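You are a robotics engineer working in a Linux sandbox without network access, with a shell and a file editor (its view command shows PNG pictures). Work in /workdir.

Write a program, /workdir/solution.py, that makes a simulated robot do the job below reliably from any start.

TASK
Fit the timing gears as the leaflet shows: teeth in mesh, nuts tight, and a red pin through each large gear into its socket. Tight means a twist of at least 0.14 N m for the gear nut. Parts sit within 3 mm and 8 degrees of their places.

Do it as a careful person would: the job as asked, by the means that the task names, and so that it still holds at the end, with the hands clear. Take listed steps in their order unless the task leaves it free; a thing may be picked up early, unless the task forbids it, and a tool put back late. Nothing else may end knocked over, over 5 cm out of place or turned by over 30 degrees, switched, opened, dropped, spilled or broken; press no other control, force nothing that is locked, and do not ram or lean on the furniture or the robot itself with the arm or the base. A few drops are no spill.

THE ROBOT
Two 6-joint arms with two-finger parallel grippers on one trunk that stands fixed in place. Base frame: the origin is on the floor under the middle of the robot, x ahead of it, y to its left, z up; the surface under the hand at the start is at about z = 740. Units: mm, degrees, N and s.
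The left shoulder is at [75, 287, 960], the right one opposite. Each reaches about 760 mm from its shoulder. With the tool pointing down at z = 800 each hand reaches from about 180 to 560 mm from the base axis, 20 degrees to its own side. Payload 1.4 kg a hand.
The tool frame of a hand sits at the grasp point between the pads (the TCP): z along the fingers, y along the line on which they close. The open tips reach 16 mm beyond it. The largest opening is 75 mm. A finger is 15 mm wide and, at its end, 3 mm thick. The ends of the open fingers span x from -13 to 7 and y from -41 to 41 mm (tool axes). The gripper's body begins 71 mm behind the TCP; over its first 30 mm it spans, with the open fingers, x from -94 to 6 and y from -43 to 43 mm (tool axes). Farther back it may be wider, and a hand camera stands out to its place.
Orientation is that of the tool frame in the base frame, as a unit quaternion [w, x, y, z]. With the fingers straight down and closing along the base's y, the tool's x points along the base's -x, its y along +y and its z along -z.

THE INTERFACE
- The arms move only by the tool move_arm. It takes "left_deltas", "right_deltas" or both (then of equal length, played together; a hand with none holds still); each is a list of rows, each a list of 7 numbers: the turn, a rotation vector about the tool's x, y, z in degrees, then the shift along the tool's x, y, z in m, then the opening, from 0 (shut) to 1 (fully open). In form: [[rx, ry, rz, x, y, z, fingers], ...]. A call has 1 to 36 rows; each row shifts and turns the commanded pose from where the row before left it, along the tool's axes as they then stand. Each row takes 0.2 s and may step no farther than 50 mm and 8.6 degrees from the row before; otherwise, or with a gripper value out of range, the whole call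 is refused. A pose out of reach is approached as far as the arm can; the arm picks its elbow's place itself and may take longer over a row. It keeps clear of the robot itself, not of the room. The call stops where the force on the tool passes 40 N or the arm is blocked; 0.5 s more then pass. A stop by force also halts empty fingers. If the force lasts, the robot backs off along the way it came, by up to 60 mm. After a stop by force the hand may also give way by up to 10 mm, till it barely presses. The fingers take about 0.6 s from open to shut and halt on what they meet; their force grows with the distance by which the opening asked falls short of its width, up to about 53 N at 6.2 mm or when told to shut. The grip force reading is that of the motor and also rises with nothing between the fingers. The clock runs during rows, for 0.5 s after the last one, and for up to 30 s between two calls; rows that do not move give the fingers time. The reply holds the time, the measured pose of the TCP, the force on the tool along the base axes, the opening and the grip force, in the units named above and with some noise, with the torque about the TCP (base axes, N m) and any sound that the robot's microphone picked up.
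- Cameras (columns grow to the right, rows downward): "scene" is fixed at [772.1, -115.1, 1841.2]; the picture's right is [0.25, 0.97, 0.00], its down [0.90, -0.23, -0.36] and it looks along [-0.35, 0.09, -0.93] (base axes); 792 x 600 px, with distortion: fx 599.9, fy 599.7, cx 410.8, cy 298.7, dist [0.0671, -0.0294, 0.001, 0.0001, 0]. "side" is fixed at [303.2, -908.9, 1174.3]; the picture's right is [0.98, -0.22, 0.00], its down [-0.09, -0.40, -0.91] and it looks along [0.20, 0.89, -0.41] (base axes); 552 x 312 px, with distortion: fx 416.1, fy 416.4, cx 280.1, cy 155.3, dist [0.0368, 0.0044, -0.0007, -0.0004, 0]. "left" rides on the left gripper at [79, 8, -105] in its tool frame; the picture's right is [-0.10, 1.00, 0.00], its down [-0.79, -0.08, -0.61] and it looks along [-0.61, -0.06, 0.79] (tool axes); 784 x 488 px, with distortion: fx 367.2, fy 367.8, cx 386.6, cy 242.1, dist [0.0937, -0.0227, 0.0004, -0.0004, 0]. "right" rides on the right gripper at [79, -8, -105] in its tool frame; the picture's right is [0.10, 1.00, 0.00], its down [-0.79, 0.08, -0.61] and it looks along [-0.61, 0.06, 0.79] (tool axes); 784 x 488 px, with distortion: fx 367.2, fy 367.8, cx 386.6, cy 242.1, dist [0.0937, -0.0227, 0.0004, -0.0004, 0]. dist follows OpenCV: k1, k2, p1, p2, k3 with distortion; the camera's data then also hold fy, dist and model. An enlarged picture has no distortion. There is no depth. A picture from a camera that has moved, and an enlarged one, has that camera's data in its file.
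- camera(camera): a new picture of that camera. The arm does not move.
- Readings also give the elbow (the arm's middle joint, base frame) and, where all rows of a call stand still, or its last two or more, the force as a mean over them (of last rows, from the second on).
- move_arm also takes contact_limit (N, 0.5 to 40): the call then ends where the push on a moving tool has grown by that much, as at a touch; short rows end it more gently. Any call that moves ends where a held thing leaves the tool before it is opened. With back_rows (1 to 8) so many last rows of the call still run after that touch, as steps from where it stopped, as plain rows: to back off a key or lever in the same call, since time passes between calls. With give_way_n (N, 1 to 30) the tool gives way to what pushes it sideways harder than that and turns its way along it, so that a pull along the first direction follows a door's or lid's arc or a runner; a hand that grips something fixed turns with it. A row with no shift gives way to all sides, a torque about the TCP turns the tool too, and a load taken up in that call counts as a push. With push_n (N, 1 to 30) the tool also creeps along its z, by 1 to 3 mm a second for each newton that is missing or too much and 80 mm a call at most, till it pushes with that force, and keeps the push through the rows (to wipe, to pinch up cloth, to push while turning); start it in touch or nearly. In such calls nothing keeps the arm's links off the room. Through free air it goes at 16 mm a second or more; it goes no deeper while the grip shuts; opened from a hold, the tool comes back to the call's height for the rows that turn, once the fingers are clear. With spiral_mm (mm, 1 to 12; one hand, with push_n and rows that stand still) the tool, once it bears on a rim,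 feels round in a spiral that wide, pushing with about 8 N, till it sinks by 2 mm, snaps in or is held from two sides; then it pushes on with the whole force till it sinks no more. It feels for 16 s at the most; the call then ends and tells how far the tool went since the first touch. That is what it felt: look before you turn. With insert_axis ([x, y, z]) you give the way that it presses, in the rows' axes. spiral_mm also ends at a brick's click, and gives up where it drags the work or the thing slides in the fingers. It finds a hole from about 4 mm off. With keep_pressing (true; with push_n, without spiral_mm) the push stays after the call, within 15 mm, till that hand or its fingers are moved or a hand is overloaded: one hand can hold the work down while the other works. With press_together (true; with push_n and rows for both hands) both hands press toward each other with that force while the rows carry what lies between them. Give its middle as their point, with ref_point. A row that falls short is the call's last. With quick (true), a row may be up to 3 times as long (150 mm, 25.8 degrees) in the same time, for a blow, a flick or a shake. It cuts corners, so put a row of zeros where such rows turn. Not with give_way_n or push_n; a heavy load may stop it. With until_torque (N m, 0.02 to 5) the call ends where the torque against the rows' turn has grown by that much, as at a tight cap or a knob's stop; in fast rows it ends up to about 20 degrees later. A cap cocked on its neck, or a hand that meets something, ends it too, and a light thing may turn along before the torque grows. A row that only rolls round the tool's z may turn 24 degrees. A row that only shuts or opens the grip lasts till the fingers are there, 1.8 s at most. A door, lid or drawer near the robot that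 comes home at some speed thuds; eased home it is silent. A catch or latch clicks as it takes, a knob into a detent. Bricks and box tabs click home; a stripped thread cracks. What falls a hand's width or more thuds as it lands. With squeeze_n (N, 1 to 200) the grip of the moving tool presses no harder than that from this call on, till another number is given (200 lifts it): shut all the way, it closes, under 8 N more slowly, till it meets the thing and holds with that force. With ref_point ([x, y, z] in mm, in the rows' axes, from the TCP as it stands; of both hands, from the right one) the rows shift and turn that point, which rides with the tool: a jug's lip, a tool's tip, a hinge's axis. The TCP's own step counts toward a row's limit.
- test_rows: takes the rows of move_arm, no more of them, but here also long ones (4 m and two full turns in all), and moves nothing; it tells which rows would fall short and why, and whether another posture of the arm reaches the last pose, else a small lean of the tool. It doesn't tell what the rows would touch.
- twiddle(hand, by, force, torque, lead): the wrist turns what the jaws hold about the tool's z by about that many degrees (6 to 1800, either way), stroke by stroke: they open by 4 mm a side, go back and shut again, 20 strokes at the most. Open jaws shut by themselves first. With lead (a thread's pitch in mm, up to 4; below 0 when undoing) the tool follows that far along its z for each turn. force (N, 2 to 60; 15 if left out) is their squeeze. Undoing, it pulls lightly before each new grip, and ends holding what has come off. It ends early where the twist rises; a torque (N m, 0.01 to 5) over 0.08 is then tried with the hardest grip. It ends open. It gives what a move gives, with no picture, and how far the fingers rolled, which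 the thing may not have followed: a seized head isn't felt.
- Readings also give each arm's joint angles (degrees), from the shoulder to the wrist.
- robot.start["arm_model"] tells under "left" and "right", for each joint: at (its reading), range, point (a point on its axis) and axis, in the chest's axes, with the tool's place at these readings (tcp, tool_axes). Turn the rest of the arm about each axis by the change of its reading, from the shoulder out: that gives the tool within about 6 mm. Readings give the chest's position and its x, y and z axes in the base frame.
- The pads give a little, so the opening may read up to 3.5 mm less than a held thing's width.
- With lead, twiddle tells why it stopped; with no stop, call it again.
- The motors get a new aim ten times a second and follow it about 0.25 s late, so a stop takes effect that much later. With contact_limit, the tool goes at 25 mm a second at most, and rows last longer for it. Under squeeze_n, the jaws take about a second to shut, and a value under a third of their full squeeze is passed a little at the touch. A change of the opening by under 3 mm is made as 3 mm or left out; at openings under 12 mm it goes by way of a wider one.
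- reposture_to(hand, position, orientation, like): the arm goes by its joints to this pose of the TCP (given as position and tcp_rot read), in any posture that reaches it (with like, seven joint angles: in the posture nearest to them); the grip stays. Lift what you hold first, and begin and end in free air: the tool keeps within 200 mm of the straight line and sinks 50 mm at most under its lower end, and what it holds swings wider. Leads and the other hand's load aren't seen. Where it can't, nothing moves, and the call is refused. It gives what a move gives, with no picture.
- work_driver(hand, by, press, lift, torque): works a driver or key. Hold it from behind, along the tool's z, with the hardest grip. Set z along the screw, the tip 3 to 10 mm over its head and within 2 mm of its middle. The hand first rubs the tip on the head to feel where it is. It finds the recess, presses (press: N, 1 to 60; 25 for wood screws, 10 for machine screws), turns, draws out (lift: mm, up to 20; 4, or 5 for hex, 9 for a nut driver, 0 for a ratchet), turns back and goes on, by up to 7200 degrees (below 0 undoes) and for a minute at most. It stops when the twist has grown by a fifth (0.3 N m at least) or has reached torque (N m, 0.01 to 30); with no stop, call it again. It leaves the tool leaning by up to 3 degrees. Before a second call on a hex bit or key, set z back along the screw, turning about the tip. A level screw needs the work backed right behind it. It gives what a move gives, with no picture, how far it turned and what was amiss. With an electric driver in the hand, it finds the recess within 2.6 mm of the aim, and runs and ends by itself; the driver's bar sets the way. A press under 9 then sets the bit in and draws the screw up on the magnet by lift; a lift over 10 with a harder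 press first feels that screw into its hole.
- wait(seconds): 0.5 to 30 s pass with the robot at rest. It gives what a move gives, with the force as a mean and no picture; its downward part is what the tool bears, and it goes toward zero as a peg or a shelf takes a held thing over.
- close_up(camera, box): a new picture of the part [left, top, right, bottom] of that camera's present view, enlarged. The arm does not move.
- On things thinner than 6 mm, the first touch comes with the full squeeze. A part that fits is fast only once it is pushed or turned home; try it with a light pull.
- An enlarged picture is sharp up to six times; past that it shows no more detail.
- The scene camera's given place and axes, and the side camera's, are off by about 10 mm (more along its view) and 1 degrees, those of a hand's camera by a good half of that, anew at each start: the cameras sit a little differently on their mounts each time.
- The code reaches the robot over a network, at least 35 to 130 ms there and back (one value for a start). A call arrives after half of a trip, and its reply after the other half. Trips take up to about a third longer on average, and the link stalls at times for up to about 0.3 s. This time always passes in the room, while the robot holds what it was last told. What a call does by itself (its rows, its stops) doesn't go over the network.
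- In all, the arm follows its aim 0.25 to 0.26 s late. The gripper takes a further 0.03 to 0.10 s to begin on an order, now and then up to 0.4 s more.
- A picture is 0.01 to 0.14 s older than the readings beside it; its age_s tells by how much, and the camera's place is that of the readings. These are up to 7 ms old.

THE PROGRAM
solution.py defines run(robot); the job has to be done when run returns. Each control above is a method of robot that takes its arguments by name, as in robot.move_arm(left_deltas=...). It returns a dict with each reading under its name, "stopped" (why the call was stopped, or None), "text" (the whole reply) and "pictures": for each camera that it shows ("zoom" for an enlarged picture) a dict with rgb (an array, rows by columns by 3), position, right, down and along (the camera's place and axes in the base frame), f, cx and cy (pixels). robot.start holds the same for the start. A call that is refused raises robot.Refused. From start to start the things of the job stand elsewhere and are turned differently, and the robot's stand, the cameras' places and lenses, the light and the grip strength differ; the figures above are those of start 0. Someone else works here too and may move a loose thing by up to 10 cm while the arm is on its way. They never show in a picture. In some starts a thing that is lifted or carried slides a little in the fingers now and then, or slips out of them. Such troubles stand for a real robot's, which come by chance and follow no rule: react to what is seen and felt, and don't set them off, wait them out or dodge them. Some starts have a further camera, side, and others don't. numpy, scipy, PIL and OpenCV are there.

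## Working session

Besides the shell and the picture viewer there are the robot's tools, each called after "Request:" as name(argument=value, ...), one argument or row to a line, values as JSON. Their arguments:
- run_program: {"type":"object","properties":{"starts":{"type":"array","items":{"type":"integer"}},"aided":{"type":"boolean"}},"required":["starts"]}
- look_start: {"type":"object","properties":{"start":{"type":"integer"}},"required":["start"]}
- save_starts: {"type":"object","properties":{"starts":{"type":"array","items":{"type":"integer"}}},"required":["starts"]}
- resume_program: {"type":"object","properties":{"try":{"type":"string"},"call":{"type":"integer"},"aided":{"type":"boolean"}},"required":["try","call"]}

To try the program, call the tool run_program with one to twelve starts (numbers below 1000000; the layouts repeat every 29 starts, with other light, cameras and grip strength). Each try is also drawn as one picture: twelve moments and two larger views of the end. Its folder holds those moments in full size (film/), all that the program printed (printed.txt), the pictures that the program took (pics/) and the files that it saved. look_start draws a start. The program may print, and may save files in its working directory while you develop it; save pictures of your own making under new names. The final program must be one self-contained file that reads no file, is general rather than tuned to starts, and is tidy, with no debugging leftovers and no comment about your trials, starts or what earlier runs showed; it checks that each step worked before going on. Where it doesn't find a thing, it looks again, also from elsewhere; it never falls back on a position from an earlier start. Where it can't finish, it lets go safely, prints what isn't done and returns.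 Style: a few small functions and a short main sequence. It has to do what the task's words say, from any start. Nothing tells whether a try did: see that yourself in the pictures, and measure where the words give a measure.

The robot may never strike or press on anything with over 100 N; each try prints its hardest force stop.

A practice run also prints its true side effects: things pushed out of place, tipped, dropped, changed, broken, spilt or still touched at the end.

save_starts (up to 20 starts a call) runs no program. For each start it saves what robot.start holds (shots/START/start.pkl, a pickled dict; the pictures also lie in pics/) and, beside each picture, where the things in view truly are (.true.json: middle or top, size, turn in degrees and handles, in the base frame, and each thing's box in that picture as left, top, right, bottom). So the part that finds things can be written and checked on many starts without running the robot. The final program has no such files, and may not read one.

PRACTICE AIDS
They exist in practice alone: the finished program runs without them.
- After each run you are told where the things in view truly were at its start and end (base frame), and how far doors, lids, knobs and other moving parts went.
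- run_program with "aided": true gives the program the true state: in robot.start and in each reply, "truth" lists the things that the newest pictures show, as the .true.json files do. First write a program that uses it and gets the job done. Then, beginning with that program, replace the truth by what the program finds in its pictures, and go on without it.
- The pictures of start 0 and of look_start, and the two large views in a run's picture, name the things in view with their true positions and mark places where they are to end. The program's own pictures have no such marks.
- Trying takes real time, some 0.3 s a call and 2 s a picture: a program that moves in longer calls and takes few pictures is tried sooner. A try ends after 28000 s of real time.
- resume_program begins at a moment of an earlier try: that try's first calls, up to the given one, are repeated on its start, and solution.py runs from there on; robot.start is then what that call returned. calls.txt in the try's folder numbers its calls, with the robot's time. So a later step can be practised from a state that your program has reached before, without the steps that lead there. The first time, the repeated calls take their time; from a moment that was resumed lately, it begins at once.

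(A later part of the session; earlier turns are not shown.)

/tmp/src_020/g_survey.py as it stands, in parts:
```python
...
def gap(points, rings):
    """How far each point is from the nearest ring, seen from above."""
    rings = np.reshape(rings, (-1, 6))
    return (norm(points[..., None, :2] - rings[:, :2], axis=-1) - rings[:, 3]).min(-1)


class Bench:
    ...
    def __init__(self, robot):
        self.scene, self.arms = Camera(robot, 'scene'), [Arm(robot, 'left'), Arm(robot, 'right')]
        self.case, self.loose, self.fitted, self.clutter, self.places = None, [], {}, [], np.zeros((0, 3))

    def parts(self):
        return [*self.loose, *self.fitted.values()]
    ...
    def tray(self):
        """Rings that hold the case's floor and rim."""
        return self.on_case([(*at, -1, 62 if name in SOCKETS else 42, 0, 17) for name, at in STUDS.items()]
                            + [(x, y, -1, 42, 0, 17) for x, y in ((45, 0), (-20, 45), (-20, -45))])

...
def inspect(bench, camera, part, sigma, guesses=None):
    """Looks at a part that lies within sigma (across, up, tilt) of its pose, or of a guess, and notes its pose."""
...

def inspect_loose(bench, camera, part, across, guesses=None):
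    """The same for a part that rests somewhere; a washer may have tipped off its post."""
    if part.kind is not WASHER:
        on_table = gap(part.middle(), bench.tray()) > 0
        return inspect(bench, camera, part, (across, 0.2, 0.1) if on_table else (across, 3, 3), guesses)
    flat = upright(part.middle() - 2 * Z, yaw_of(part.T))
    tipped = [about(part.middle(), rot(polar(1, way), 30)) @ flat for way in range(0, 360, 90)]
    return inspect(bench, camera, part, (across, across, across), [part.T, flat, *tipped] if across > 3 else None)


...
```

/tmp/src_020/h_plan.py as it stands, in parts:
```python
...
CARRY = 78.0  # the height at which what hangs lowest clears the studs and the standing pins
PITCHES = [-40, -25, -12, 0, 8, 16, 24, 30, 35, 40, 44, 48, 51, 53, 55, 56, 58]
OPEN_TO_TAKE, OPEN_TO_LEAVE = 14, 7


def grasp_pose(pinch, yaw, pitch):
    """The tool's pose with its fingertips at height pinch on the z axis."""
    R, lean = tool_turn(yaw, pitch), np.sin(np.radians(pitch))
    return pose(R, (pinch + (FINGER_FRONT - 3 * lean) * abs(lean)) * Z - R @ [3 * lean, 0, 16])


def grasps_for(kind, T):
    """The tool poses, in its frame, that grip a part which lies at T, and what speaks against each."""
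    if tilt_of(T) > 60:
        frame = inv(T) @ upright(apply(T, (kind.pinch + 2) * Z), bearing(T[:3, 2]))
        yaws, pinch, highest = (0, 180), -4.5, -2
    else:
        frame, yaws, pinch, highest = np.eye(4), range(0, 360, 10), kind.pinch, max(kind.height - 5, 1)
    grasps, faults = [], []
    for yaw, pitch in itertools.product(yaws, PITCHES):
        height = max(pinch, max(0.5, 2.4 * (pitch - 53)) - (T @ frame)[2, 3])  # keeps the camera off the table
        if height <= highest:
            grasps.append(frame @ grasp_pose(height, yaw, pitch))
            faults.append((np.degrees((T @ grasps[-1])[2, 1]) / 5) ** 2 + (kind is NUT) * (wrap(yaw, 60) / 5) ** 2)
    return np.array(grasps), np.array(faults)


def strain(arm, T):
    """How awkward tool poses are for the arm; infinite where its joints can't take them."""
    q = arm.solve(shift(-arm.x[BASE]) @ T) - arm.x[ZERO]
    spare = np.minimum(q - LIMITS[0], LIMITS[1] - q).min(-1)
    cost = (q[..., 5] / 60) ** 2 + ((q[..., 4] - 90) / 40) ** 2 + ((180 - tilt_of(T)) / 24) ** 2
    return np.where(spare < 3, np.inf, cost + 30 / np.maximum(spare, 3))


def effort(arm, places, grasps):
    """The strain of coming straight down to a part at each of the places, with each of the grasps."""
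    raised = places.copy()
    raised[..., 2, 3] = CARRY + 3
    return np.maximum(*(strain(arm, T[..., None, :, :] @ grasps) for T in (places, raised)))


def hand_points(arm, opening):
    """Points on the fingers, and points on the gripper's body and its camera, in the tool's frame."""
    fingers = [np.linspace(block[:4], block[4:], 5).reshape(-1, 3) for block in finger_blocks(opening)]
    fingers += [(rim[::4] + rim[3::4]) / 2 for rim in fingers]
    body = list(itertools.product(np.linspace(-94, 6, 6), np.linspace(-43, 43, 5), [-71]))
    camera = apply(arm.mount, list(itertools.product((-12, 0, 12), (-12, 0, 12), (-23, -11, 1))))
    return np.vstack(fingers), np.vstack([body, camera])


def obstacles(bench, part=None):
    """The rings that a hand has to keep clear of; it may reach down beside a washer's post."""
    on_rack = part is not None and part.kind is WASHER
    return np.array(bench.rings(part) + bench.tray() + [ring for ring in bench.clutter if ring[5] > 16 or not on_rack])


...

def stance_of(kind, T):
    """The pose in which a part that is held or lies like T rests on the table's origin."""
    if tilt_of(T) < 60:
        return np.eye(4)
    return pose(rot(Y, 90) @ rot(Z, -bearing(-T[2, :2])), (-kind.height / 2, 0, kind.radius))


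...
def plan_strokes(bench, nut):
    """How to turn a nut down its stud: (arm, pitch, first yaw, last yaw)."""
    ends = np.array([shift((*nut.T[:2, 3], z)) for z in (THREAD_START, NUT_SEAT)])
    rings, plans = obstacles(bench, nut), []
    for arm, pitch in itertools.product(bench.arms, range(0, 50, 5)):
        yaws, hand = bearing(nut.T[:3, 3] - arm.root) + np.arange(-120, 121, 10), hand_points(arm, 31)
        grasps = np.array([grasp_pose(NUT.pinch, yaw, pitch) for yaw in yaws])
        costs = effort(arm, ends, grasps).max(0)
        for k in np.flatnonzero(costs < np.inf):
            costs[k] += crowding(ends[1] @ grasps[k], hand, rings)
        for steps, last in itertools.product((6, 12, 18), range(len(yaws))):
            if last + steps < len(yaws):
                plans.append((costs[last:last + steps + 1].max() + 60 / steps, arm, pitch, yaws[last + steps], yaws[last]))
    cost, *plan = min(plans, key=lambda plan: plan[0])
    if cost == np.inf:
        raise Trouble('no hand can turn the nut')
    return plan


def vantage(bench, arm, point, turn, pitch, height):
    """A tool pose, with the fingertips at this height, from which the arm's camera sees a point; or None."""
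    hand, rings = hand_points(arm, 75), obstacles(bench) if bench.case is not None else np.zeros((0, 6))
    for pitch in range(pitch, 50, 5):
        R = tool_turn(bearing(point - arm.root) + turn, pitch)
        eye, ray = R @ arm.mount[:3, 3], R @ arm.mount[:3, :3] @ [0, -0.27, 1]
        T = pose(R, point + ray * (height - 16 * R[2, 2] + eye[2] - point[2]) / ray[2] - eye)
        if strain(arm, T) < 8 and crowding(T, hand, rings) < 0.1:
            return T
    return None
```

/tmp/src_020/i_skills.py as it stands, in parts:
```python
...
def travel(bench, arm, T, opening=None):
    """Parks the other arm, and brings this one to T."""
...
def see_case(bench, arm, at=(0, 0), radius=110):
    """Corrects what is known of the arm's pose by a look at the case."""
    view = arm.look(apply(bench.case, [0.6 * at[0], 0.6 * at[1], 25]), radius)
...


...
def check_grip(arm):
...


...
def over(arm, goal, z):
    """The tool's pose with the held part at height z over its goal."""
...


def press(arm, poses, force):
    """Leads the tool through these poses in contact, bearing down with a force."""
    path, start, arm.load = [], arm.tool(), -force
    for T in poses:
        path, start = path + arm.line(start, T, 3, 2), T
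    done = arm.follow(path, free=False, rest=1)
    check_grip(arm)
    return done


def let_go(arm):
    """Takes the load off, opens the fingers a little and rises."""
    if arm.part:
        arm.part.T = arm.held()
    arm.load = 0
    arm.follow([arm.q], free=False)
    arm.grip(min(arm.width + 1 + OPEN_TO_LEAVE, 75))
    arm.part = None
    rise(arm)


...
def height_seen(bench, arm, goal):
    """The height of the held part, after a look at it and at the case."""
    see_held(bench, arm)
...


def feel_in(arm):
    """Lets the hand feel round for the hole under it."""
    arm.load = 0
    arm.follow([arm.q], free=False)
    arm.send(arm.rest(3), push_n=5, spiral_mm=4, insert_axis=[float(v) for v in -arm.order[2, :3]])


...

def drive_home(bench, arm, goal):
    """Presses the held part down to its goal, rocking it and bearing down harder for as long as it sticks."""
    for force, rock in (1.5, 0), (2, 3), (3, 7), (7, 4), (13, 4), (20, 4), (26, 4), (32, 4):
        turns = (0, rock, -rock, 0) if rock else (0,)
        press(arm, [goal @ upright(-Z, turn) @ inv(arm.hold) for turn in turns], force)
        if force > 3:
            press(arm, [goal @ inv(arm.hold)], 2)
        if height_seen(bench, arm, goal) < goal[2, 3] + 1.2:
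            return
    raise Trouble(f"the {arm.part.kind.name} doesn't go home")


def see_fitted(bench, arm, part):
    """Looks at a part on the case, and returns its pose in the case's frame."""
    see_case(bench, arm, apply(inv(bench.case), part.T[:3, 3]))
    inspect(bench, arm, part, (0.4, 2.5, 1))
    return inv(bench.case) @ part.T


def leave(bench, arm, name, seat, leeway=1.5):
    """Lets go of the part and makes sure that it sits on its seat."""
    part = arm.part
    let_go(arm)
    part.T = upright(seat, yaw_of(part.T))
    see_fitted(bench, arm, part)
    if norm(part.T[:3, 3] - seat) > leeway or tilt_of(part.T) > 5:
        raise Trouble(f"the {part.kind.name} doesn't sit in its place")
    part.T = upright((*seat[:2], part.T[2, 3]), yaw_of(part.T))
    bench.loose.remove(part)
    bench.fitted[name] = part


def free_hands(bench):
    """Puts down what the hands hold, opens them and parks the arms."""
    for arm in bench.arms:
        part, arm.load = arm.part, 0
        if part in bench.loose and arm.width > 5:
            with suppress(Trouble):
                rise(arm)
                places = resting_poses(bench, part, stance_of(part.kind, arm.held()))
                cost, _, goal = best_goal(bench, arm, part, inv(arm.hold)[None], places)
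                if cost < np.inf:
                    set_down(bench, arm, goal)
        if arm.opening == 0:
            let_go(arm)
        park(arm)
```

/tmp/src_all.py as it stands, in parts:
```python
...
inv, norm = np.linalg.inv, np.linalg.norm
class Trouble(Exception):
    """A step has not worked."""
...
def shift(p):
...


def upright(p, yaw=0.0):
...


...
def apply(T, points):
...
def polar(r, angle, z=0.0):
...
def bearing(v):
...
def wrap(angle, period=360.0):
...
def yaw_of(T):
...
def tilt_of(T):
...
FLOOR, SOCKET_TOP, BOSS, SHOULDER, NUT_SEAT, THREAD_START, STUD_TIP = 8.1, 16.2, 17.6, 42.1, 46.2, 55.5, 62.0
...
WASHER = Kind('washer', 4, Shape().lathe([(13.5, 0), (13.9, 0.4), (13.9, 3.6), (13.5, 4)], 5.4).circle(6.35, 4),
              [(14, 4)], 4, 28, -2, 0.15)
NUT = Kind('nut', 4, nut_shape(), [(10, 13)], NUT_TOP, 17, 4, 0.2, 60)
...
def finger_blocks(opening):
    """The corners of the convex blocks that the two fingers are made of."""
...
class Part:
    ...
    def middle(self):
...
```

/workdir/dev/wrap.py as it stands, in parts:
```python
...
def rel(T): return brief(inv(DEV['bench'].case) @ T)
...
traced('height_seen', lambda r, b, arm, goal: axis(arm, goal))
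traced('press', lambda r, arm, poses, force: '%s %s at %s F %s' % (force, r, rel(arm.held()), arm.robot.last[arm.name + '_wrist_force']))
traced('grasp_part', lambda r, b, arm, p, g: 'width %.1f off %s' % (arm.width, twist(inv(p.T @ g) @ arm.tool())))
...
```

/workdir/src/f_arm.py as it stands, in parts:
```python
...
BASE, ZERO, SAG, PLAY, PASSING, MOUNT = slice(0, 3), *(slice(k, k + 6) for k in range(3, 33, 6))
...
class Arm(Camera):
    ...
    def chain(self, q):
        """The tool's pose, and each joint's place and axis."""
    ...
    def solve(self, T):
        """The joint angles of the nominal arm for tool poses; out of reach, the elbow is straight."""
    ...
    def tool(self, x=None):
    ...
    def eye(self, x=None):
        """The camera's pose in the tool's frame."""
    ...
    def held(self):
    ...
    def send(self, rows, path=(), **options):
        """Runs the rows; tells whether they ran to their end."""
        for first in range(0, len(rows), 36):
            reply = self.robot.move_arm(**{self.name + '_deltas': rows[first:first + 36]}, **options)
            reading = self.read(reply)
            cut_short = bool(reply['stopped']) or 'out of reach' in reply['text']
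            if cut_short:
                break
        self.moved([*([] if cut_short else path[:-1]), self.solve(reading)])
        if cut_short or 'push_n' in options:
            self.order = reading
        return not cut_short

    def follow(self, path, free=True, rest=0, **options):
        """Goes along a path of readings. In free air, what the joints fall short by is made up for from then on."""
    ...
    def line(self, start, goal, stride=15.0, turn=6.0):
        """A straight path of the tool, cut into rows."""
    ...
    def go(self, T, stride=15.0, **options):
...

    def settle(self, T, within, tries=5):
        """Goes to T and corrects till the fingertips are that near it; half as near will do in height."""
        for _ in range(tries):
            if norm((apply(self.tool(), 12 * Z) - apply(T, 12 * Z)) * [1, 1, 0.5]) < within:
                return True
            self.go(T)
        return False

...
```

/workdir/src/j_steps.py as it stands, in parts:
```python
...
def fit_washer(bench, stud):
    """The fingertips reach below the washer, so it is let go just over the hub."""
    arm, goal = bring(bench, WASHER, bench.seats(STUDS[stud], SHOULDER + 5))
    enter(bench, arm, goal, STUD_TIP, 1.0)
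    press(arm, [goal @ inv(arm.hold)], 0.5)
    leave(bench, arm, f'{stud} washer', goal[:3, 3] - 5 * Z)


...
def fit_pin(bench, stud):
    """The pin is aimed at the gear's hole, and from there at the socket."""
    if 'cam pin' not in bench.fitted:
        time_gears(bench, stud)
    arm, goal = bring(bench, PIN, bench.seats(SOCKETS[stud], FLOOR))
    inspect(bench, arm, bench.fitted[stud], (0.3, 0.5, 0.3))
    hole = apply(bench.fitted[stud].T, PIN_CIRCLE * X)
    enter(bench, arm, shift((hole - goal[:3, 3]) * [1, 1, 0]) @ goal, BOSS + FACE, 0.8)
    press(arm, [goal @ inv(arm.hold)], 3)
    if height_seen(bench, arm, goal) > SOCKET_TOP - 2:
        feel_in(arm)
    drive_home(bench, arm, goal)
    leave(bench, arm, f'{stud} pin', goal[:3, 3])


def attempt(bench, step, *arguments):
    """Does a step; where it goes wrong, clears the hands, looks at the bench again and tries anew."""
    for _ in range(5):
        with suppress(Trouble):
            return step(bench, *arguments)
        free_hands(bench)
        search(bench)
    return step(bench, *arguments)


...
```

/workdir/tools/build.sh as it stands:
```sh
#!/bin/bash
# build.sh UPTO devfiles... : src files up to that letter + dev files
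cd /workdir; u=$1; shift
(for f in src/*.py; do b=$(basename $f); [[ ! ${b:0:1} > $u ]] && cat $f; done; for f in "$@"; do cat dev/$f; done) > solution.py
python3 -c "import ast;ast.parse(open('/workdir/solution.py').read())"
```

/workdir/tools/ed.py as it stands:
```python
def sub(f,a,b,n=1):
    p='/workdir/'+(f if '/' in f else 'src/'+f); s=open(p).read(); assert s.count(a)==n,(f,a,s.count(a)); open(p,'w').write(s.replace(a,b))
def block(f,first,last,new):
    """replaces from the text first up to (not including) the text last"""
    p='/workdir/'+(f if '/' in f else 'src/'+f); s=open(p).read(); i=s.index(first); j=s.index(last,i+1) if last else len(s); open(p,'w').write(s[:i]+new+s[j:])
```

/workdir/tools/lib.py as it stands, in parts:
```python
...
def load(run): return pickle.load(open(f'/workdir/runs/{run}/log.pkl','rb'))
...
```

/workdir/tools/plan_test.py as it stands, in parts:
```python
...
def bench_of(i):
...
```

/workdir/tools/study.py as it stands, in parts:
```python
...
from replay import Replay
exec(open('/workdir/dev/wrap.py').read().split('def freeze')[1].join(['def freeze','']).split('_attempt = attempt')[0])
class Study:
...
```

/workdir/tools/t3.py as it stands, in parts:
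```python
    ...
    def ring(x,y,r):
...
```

```bash
cd /workdir && python3 - <<'E'
import sys; sys.path.insert(0,'tools')
from ed import *
# ---- planner
block('h_plan.py','def grasps_for','def strain','''def grasps_for(kind, T, floor=0.0):
    """The tool poses, in its frame, that grip a part which lies at T over a floor, and what speaks against each."""
    if tilt_of(T) > 60:
        frame = inv(T) @ upright(apply(T, (kind.pinch + 2) * Z), bearing(T[:3, 2]))
        yaws, pinch, highest = (0, 180), -4.5, -2
    else:
        frame, yaws, pinch, highest = np.eye(4), range(0, 360, 10), kind.pinch, max(kind.height - 4, 1)
    grasps, faults = [], []
    for yaw, pitch in itertools.product(yaws, PITCHES):
        height = max(pinch, max(floor + 0.5, 2.4 * (pitch - 53)) - (T @ frame)[2, 3])  # keeps the camera off the table
        if height <= highest:
            grasps.append(frame @ grasp_pose(height, yaw, pitch))
            faults.append((np.degrees((T @ grasps[-1])[2, 1]) / 5) ** 2 + (kind is NUT) * (wrap(yaw, 60) / 5) ** 2)
    return np.array(grasps), np.array(faults)


''')
block('h_plan.py','def hand_points','def stance_of','''def clear_of_body(arm, T):
    """How far the hand at T keeps from the robot's beam and from the arm's own base."""
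    read = arm.chain(arm.solve(shift(-arm.x[BASE]) @ T) - arm.x[ZERO])[0]
    points = apply(read, [(-36, 0, -40), (79, 0, -105), (0, 0, 0)]) * [1, arm.side, 1]
    return min(*norm(np.maximum(points - BEAM, 0), axis=1) - (88, 44, 43), norm(points[1] - (60, 300, 208)) - 100)


class Room:
    """The room round a hand at this opening, which may touch one part, and reach down beside a washer's post."""

    def __init__(self, bench, arm, opening, part=None):
        fingers = [np.linspace(block[:4], block[4:], 5).reshape(-1, 3) for block in finger_blocks(opening)]
        body = list(itertools.product(np.linspace(-94, 6, 6), np.linspace(-43, 43, 5), [-71]))
        camera = apply(arm.mount, list(itertools.product((-12, 0, 12), (-12, 0, 12), (-23, -11, 1))))
        self.fingers = np.vstack(fingers + [(rim[::4] + rim[3::4]) / 2 for rim in fingers])
        self.arm, self.body = arm, np.vstack([body, camera])
        clutter = [ring for ring in bench.clutter if ring[5] > 16 or not part or part.kind is not WASHER]
        self.rings = np.array(bench.rings(part) + bench.tray() + clutter)

    def crowding(self, T):
        """How near the hand at T comes to other things, the table and the robot; infinite where it is too near."""
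        fingers, body, rings = apply(T, self.fingers), apply(T, self.body), self.rings
        points, room = np.vstack([fingers, body]), min(10, body[:, 2].min() + 4.5)
        if T[0, 3] < 400:
            room = min(room, *(clear_of_body(self.arm, shift(lift * Z) @ T) for lift in (0, CARRY)))
        near = (rings[:, 5] > points[:, 2].min() - 10) & (norm(rings[:, :2] - T[:2, 3], axis=1) < rings[:, 3] + 170)
        x, y, _, radius, _, top = rings[near].T
        room = np.maximum(np.hypot(points[:, :1] - x, points[:, 1:2] - y) - radius, points[:, 2:] - top).min(initial=room)
        return np.inf if room < 1.5 or fingers[:, 2].min() < 0 else 20 / room - 2


def best_goal(bench, arm, part, grasps, goals, costs=0):
    """The best (cost, grasp, goal) to put a part down with, given what each goal and grasp cost beforehand."""
    room = Room(bench, arm, part.kind.width + OPEN_TO_LEAVE, part)
    costs, best = costs + effort(arm, goals, grasps), (np.inf, None, None)
    for index in np.argsort(costs, None)[:2000]:
        goal, grasp = divmod(index, len(grasps))
        if costs[goal, grasp] >= best[0]:
            break
        cost = costs[goal, grasp] + room.crowding(goals[goal] @ grasps[grasp])
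        if cost < best[0]:
            best = cost, grasps[grasp], goals[goal]
    return best


def best_move(bench, part, goals, later=0):
    """The best (cost, grasp, goal, arm) to take a part to a goal with, given what each goal costs later on."""
    moves, on_case = [], gap(part.middle(), bench.tray()) < 0
    grasps, faults = grasps_for(part.kind, part.T, on_case * part.T[2, 3])
    faults += bench.setbacks * np.random.default_rng(bench.setbacks).uniform(0, 3, len(faults))  # try another way
    for arm in bench.arms:
        costs, room = faults + effort(arm, part.T, grasps), Room(bench, arm, part.kind.width + OPEN_TO_TAKE, part)
        for k in np.flatnonzero(costs < np.inf):
            costs[k] += room.crowding(part.T @ grasps[k])
        usable = costs < np.inf
        moves.append((*best_goal(bench, arm, part, grasps[usable], goals, costs[usable] + later), arm))
    return min(moves, key=lambda move: move[0])


''')
sub('h_plan.py',"OPEN_TO_TAKE, OPEN_TO_LEAVE = 14, 7\n","OPEN_TO_TAKE, OPEN_TO_LEAVE = 14, 7\nBEAM = 150, 425, 95  # the upper front corner of the beam that bears the arms\n")
sub('h_plan.py',"    rings, plans = obstacles(bench, nut), []\n","    plans = []\n")
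sub('h_plan.py',"yaws, hand = bearing(nut.T[:3, 3] - arm.root) + np.arange(-120, 121, 10), hand_points(arm, 31)","yaws, room = bearing(nut.T[:3, 3] - arm.root) + np.arange(-120, 121, 10), Room(bench, arm, 31, nut)")
sub('h_plan.py',"crowding(ends[1] @ grasps[k], hand, rings)","room.crowding(ends[1] @ grasps[k])")
sub('h_plan.py',"    hand, rings = hand_points(arm, 75), obstacles(bench) if bench.case is not None else np.zeros((0, 6))\n","    room = Room(bench, arm, 75)\n")
sub('h_plan.py',"crowding(T, hand, rings) < 0.1","room.crowding(T) < 0.1")
sub('g_survey.py',"{}, [], np.zeros((0, 3))\n","{}, [], np.zeros((0, 3))\n        self.setbacks = 0  # how often the present step has gone wrong\n")
sub('g_survey.py',"def inspect_loose","def inspect_loose")
# ---- skills
block('i_skills.py','def press(','def let_go','''def press(arm, poses, force=None):
    """Leads the tool through poses in which it may meet something: with the part's weight off, or with a force."""
    path, start = [], arm.tool()
    arm.load = arm.part.kind.weight if force is None else -force
    for T in poses:
        path, start = path + arm.line(start, T, 3, 2), T
    arm.follow(path, free=False, rest=1)
    check_grip(arm)


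''')
block('i_skills.py','def feel_in','def drive_home','''def sink(bench, arm, goal, rim, radius):
    """Lowers the held part past a rim; if it comes to rest on it, rubs it round. Tells whether it has gone in."""
    steps = np.linspace(0, 1, 28)[1:]
    for offsets in np.zeros((1, 3)), polar(radius * np.sin(np.pi * steps), 1080 * steps):
        press(arm, [shift(offset) @ over(arm, goal, rim - 7) for offset in offsets])
        if arm.held()[2, 3] < rim - 5 or height_seen(bench, arm, goal) < rim - 3:
            return True
    return False


def enter(bench, arm, goal, rim, within):
    """Aims the held part that closely at its goal, and takes it down past a rim."""
    for radius in 2.5, 4, 6:
        arm.go(over(arm, goal, rim + 4), 8)
        height_seen(bench, arm, goal)
        arm.settle(over(arm, goal, rim + 3), within)
        if sink(bench, arm, goal, rim, radius):
            return
    raise Trouble(f"the {arm.part.kind.name} doesn't go in")


''')
block('i_skills.py','def see_fitted','def free_hands','''def see_fitted(bench, arm, part):
    """Looks at a part on the case, and returns its pose in the case's frame."""
    see_case(bench, arm, apply(inv(bench.case), part.T[:3, 3]))
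    inspect(bench, arm, part, (1 if part.kind is WASHER else 0.4, 2.5, 1))
    return inv(bench.case) @ part.T


def sits(bench, arm, part, seat, leeway):
    """Whether the part is on its seat, as seen from here or else from other places."""
    for turn in None, 25, -25:
        T = turn and vantage(bench, arm, seat, turn, 5, 100)
        if T is not None:
            travel(bench, arm, T, 75)
        part.T = upright(seat, yaw_of(part.T))
        with suppress(Trouble):
            see_fitted(bench, arm, part)
            if norm(part.T[:3, 3] - seat) < leeway and tilt_of(part.T) < 5:
                part.T = upright((*seat[:2], part.T[2, 3]), yaw_of(part.T))
                return True
    return False


def leave(bench, arm, name, seat, leeway=1.5):
    """Lets go of the part and makes sure that it sits on its seat."""
    part = arm.part
    let_go(arm)
    if not sits(bench, arm, part, seat, leeway):
        raise Trouble(f"the {part.kind.name} doesn't sit in its place")
    bench.loose.remove(part)
    bench.fitted[name] = part


''')
sub('f_arm.py',"        if cut_short or 'push_n' in options:\n","        if cut_short:\n")
sub('f_arm.py',"def settle(self, T, within, tries=5):","def settle(self, T, within, tries=4):")
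# ---- steps
sub('j_steps.py','''    press(arm, [goal @ inv(arm.hold)], 0.5)
    leave(bench, arm, f'{stud} washer', goal[:3, 3] - 5 * Z)''','''    press(arm, [goal @ inv(arm.hold)])
    leave(bench, arm, f'{stud} washer', goal[:3, 3] - 5 * Z, 3.5)''')
sub('j_steps.py','''    press(arm, [goal @ inv(arm.hold)], 3)
    if height_seen(bench, arm, goal) > SOCKET_TOP - 2:
        feel_in(arm)
''','''    if not any(sink(bench, arm, goal, SOCKET_TOP, radius) for radius in (2.5, 4, 6)):
        raise Trouble("the pin doesn't go into its socket")
''')
sub('j_steps.py','''    for _ in range(5):
        with suppress''','''    for bench.setbacks in range(5):
        with suppress''')
sub('dev/wrap.py',"'%s %s at %s F %s' % (force, r, rel(arm.held()), arm.robot.last[arm.name + '_wrist_force'])","'%s n%d at %s F %s' % (force, len(poses), rel(arm.held()), arm.robot.last[arm.name + '_wrist_force'])")
sub('dev/wrap.py',"lambda r, arm, poses, force:","lambda r, arm, poses, force=None:")
sub('dev/wrap.py'," feel_in "," sits ")
E
python3 tools/plan_test.py 4 26 23 & python3 tools/plan_test.py 5 7 24 0; wait
```

```text
5 l16 l16 l16 r0 r8 | r16 r8 r15 r8 | l16(l5/180) r8(r0/180) r8(r0/180) r35(r0/180) | r24 r16 [15, 15, 30, 10, 15, 15, 30, 5] 2
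4 l30 l30 l35 r35 l40 | r44 r30 r30 r24 | FAIL(l35/60) l30(l35/60) r30(r35/60) r55(l30/120) | r8>l44 r40 [20, 25, 30, 25, 25, 25, 30, 25] 3
7 l44 l30 l30 r40 l16 | l51 r35 r35 r30 | r51(l40/120) r35(l45/120) r35(r40/60) r30(l20/120) | l30 r51 [20, 20, 30, 20, 25, 30, 30, 25] 1
24 l40 l40>l35 l40 r40 r16 | r40 r30 r24 r16 | l35(l40/60) r30(r45/120) r48(r40/120) r16(r20/120) | r8>l48 r40 [25, 30, 30, 25, 20, 20, 30, 20] 2
26 l8 l12 l8 r12 l8 | l24 r8 r8 r8 | r24(l0/180) r24(l0/180) r0(r0/180) r8(l0/180) | r30 l24 [15, 15, 30, 5, 15, 15, 30, 5] 3
0 l16 l16 l16 r24 l8 | l35 r24 r16 r16 | l24(l5/180) r24(l5/180) r44(r20/120) r16(l0/180) | r44 l30 [15, 15, 30, 5, 15, 15, 30, 15] 2
23 l30 l35 l44 r24 l24 | r30 r16 r16 r16 | r35(l40/120) r16(r25/120) r16(r20/120) r8(r5/180) | l40 r30/30^l40/50^l30>r30 [20, 20, 30, 20, 15, 15, 30, 10] 2
```

```bash
cd /workdir && cat > /tmp/t.py <<'E'
import sys; sys.path.insert(0,'/workdir/tools')
from plan_test import *
b=bench_of(4); print([p.T[:2,3] for p in b.loose if p.kind is NUT])
p=[p for p in b.loose if p.kind is NUT][0]; arm=b.arms[1]; room=Room(b,arm,31,p); way=bearing(p.T[:3,3]-arm.root); print(way,yaw_of(p.T),norm((p.T[:3,3]-arm.root)[:2]))
for pitch in (53,55,56,57,58,60,62,65):
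  for dy in (0,10,20):
    h=max(4,2.4*(pitch-53)); T=shift(p.T[:3,3])@grasp_pose(h,way+dy,pitch); T2=shift(81*Z)@T
    print(pitch,dy,h,arm.solve(T),arm.solve(T2)[2].round(1),apply(T,room.body)[:,2].min().round(1),apply(T,room.fingers)[:,2].min().round(1),room.crowding(T))
E
python3 /tmp/t.py
```

```text
[array([ 762., -149.]), array([400.,   0.]), array([413., -63.]), array([ 721., -100.])]
12.139340886329498 -179.0 718.0564044697325
53 0 4 [12.14 92.48 13.76 20.76 90.    0.  ] 13.8 4.2 4.0 0.29554162183585
53 10 4 [10.2  92.4  13.76 21.45 80.49 -7.25] 13.8 4.2 4.0 inf
53 20 4 [  8.35  92.16  13.76  23.55  71.21 -14.86] 13.8 4.2 4.0 inf
55 0 4.8 [12.14 90.14 19.84 15.02 90.    0.  ] 13.8 -0.7 4.8 3.3165920336178
55 10 4.8 [10.1  93.02 13.76 18.82 80.16 -6.98] 13.8 -0.7 4.8 inf
55 20 4.8 [  8.16  92.77  13.76  20.94  70.55 -14.31] 13.8 -0.7 4.8 inf
56 0 7.199999999999999 [12.14 86.37 27.79  9.84 90.    0.  ] 23.9 -1.2 7.2 4.081736118435191
56 10 7.199999999999999 [10.05 89.36 21.48 13.76 80.   -6.83] 13.8 -1.2 7.2 inf
56 20 7.199999999999999 [  8.07  92.87  13.76  19.83  70.23 -14.03] 13.8 -1.2 7.2 inf
57 0 9.6 [12.14 84.15 32.57  6.28 90.    0.  ] 30.1 -1.7 9.6 5.097677295673268
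57 10 9.6 [10.   86.09 28.4   9.1  79.84 -6.68] 24.8 -1.7 9.6 inf
57 20 9.6 [  7.97  92.98  13.76  18.71  69.92 -13.73] 13.8 -1.7 9.6 inf
58 0 12.0 [12.14 82.45 36.3   3.25 90.   -0.  ] 34.4 -2.1 12.0 6.508652436855865
58 10 12.0 [ 9.95 84.01 32.91  5.67 79.69 -6.53] 30.5 -2.1 12.0 inf
58 20 12.0 [  7.88  93.09  13.76  17.57  69.61 -13.43] 13.8 -2.1 12.0 inf
60 0 16.8 [12.14 79.85 42.18 -2.03 90.   -0.  ] 41.0 -3.1 16.8 inf
60 10 16.8 [ 9.86 81.07 39.49  0.02 79.38 -6.21] 38.1 -3.1 16.8 inf
60 20 16.8 [  7.69  85.97  28.87   7.54  69.   -12.81] 25.7 -3.1 16.8 inf
62 0 21.599999999999998 [12.14 77.87 46.85 -6.72 90.    0.  ] 46.1 -4.0 21.6 inf
62 10 21.599999999999998 [ 9.76 78.91 44.5  -4.86 79.09 -5.88] 43.6 -4.0 21.6 inf
62 20 21.599999999999998 [  7.51  82.71  36.13   1.49  68.41 -12.14] 34.5 -4.0 21.6 inf
65 0 28.799999999999997 [ 12.14  75.61  52.5  -13.11  90.     0.  ] 52.3 -5.3 28.8 inf
65 10 28.799999999999997 [  9.62  76.51  50.44 -11.42  78.67  -5.36] 50.1 -5.3 28.8 inf
65 20 28.799999999999997 [  7.25  79.59  43.51  -5.9   67.58 -11.09] 42.8 -5.3 28.8 inf
```

```bash
cd /workdir && python3 - <<'E'
import sys; sys.path.insert(0,'tools')
from ed import *
sub('h_plan.py','max(kind.height - 4, 1)','max(kind.height - 3, 1)')
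sub('h_plan.py','53, 55, 56, 58]','53, 55, 56, 57, 58]')
E
python3 tools/plan_test.py 4; cat > dev/res.py <<'E'
RESUME=('020_start0',6)
E
grep -n "=====" runs/020_start0/log.txt; sed -n 276,282p runs/020_start0/calls.txt | cut -c1-150; python3 - <<'E'
import pickle
S=pickle.load(open('/workdir/runs/020_start0/state_06.pkl','rb')); print(S['n'],S['rest'].keys())
E
tools/build.sh z wrap.py res.py
```

```text
4 l30 l30 l35 r35 l40 | r44 r30 r30 r24 | r57(l35/60) l30(l35/60) r30(r35/60) r55(l30/120) | r8>l44 r40 [20, 25, 30, 25, 25, 25, 30, 25] 4
1:[0 t0]  ===== 0 get_ready real 0 cpu 0
39:[51 t62]  ===== 1 fit_bush real 64 cpu 8
76:[90 t107]  ===== 2 fit_gear cam real 116 cpu 10
108:[128 t140]  ===== 3 fit_gear idler real 158 cpu 12
157:[180 t204]  ===== 4 fit_gear pump real 265 cpu 15
191:[223 t250]  ===== 5 fit_gear crank real 310 cpu 18
237:[279 t320]  ===== 6 fit_washer cam real 402 cpu 20
276 319.6 s close_up
277 319.8 s close_up
278 320.1 s close_up
279 320.3 s close_up
280 323.3 s move_arm
281 323.4 s close_up
282 331.5 s move_arm
279 dict_keys(['case', 'clutter', 'places'])
```

Request:
resume_program(
  try="020_start0",
  call=279,
)

```text
start 0: the program ran to its end; ended at 1574 s after 712 calls; force stops 0; side effects: none; picture: runs/022_start0/film.png
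truly, at the start (base frame, mm): idler bush middle [323.0, 100.0, 752.0], turned 169.0 degrees; idler gear middle [454.0, 524.0, 752.0], turned 163.0 degrees; gear washer middle [465.0, -166.0, 754.0], turned -90.0 degrees; crank gear middle [344.0, 425.0, 752.0], turned -1.0 degrees; gear washer middle [465.0, -222.0, 754.0], turned -90.0 degrees; cam gear middle [501.0, 278.0, 752.0], turned 61.0 degrees; gear washer middle [465.0, -278.0, 754.0], turned -90.0 degrees; pump gear middle [591.0, -187.0, 752.0], turned -115.0 degrees; gear washer middle [465.0, -334.0, 754.0], turned -90.0 degrees; timing pin middle [699.0, -402.0, 766.0], turned -101.0 degrees; timing pin middle [396.0, -121.0, 766.0], turned 157.0 degrees; gear nut middle [359.0, -167.0, 746.0], turned 82.0 degrees; gear nut middle [407.0, -268.0, 746.0], turned 20.0 degrees; gear nut middle [703.0, -186.0, 746.0], turned 102.0 degrees; gear nut middle [425.0, -386.0, 746.0], turned 141.0 degrees; timing case middle [475.0, 52.0, 771.0], turned -90.0 degrees
truly, at the end (base frame, mm): idler bush middle [479.0, 50.0, 770.0], turned 163.0 degrees; idler gear middle [480.0, 50.0, 770.0], turned 97.0 degrees; gear washer middle [505.0, 121.0, 784.0], turned -69.0 degrees; crank gear middle [424.0, 49.0, 770.0], turned -53.0 degrees; gear washer middle [507.0, -22.0, 784.0], turned -71.0 degrees; cam gear middle [506.0, 122.0, 770.0], turned 66.0 degrees; gear washer middle [424.0, 49.0, 784.0], turned -50.0 degrees; pump gear middle [506.0, -23.0, 770.0], turned -72.0 degrees; gear washer middle [479.0, 49.0, 784.0], turned -51.0 degrees; timing pin middle [514.0, -48.0, 774.0], turned -14.0 degrees; timing pin middle [516.0, 147.0, 774.0], turned -112.0 degrees; gear nut middle [480.0, 50.0,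 793.0], turned 59.0 degrees; gear nut middle [506.0, 122.0, 793.0], turned 55.0 degrees; gear nut middle [424.0, 49.0, 793.0], turned 117.0 degrees; gear nut middle [506.0, -23.0, 793.0], turned 165.0 degrees
end 20 calls 991 real 2315
```

```bash
cd /workdir && grep -v "held 0\.\|case .* innov" runs/022_start0/log.txt | cut -c1-190 | awk 'NR<=45 || /=====|FAILED|TROUBLE/' | head -90; grep -n "tighten_nut cam" runs/022_start0/log.txt
```

```text
[279 t0]  ===== 6 fit_washer cam real 0 cpu 0
[279 t0]  > bring  washer 
[279 t0]   plan_move left pick (475.9 -178.7 25.2 y-50.0 t143.9) goal (520.4 102.8 47.1 y30.4 t0.0) tool (513.0 105.4 61.1 y-19.6 t145.0) direct True
[281 t323]   inspect left washer@(481.4 -185.2 11.5 y-0.0 t0.2) 0.81
[281 t323]   plan_move right pick (474.0 -187.9 25.5 y20.0 t144.9) goal (520.4 102.8 47.1 y20.4 t0.0) tool (514.4 97.8 61.1 y40.4 t145.0) direct True
[284 t337]   inspect right washer@(481.9 -186.3 10.9 y-0.0 t0.1) 0.80
[286 t339]   inspect right washer@(481.5 -185.7 11.3 y-0.0 t0.2) 0.76
[290 t344]   grasp_part width 27.0 off [-0.49 -0.26  0.31  0.19  0.14  0.28]
[295 t349]  > enter  right (520.4 102.8 47.1 y20.4 t0.0) 62.00 1.00
[298 t350]   height_seen off [1.81 0.76] z 69.3 tilt [ 0.14 -0.13] yaw 0.0
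[303 t356]   press None n1 at (26.9 72.6 54.7 y20.0 t0.4) F [-2.6, -2.9, 0.5]
[304 t357]  press None n1 at (26.3 73.1 47.4 y20.0 t0.6) F [1.0, 0.7, 0.1]
[304 t357]  > leave  right cam washer  3.50
[307 t360]   > sits  right washer@(520.5 104.0 47.4 y20.4 t0.6)  3.50
[309 t360]    inspect right washer@(520.2 102.6 41.8 y20.4 t0.1) 0.65 case:(26.0 71.7 41.8 y20.0 t0.1)
[309 t360]  ===== 7 fit_washer idler real 47 cpu 2
[309 t360]  > bring  washer 
[309 t360]   plan_move right pick (476.7 -352.3 25.7 y0.0 t154.0) goal (494.8 30.7 47.1 y40.4 t0.0) tool (490.6 27.2 61.8 y40.4 t156.0) direct True
[311 t366]   inspect right washer@(482.1 -355.8 10.5 y0.0 t0.3) 0.76
[311 t366]   plan_move right pick (476.7 -355.7 25.2 y0.0 t156.1) goal (494.8 30.7 47.1 y40.4 t0.0) tool (490.6 27.2 61.8 y40.4 t156.0) direct True
[313 t367]   inspect right washer@(481.8 -355.4 10.3 y0.0 t0.4) 0.75
[315 t369]   inspect right washer@(482.4 -355.7 10.6 y0.0 t0.6) 0.74
[317 t372]   grasp_part width 26.8 off [ 0.17 -0.11 -0.26 -0.01  0.22 -0.01]
[322 t377]  > enter  right (494.8 30.7 47.1 y40.4 t0.0) 62.00 1.00
[325 t379]   height_seen off [ 1.43 -0.21] z 67.6 tilt [ 0.24 -0.21] yaw -0.3
[327 t382]   press None n1 at (0.9 1.3 58.6 y40.0 t0.4) F [-0.4, 0.7, -0.2]
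[329 t382]   height_seen off [1.27 0.74] z 58.6 tilt [-0.05 -0.49] yaw -0.1
[330 t384]  press None n1 at (0.2 1.2 47.3 y40.0 t0.5) F [0.1, 0.7, 0.7]
[330 t384]  > leave  right idler washer  3.50
[333 t387]   > sits  right washer@(495.0 31.9 47.3 y40.4 t0.5)  3.50
[335 t387]    inspect right washer@(494.8 31.0 41.8 y40.4 t2.4) 0.67 case:(0.1 0.3 41.8 y40.0 t2.4)
[335 t387]  ===== 8 fit_washer pump real 84 cpu 3
[335 t387]  > bring  washer 
[335 t387]   plan_move right pick (477.8 -241.1 26.2 y10.0 t161.8) goal (521.3 -41.0 47.1 y20.4 t0.0) tool (518.2 -42.8 61.9 y30.4 t164.0) direct True
[337 t390]   inspect right washer@(481.4 -243.1 10.3 y0.0 t0.2) 0.76
[337 t390]   plan_move right pick (477.8 -243.7 25.1 y10.0 t164.1) goal (521.3 -41.0 47.1 y20.4 t0.0) tool (518.2 -42.8 61.9 y30.4 t164.0) direct True
[339 t392]   inspect right washer@(481.3 -243.4 10.3 y0.0 t0.3) 0.75
[341 t393]   inspect right washer@(481.8 -242.5 10.0 y0.0 t0.3) 0.76
[343 t396]   grasp_part width 26.5 off [ 2.05  0.23  1.09  0.02  0.57 -0.01]
[348 t401]  > enter  right (521.3 -41.0 47.1 y20.4 t0.0) 62.00 1.00
[351 t402]   height_seen off [ 0.  -1.1] z 65.4 tilt [0.46 0.  ] yaw -0.2
[353 t405]   press None n1 at (28.0 -70.7 60.7 y19.9 t0.1) F [0.2, -0.5, 0.3]
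[355 t405]   height_seen off [2.63 0.85] z 60.9 tilt [-0.08 -0.25] yaw -0.3
[356 t412]   press None n27 at (29.1 -69.4 60.5 y20.1 t0.7) F [0.8, -0.2, 1.7]
[358 t412]   height_seen off [3.75 2.94] z 60.9 tilt [1.32 0.5 ] yaw 0.0
[373 t430]  ===== 9 fit_washer crank real 161 cpu 5
[398 t455]  ===== 10 start_nut cam real 194 cpu 6
[428 t490]  ===== 11 tighten_nut cam real 249 cpu 8
[516 t705]  ===== 12 start_nut idler real 631 cpu 10
[543 t738]  ===== 13 tighten_nut idler real 669 cpu 11
[631 t952]  ===== 14 start_nut pump real 1098 cpu 14
[660 t988]  ===== 15 tighten_nut pump real 1140 cpu 15
[776 t1217]  ===== 16 start_nut crank real 1622 cpu 18
[803 t1244]  ===== 17 tighten_nut crank real 1659 cpu 19
[891 t1458]  ===== 18 fit_pin cam real 2115 cpu 22
[949 t1515]  ===== 19 fit_pin pump real 2229 cpu 25
129:[428 t490]  ===== 11 tighten_nut cam real 249 cpu 8
```

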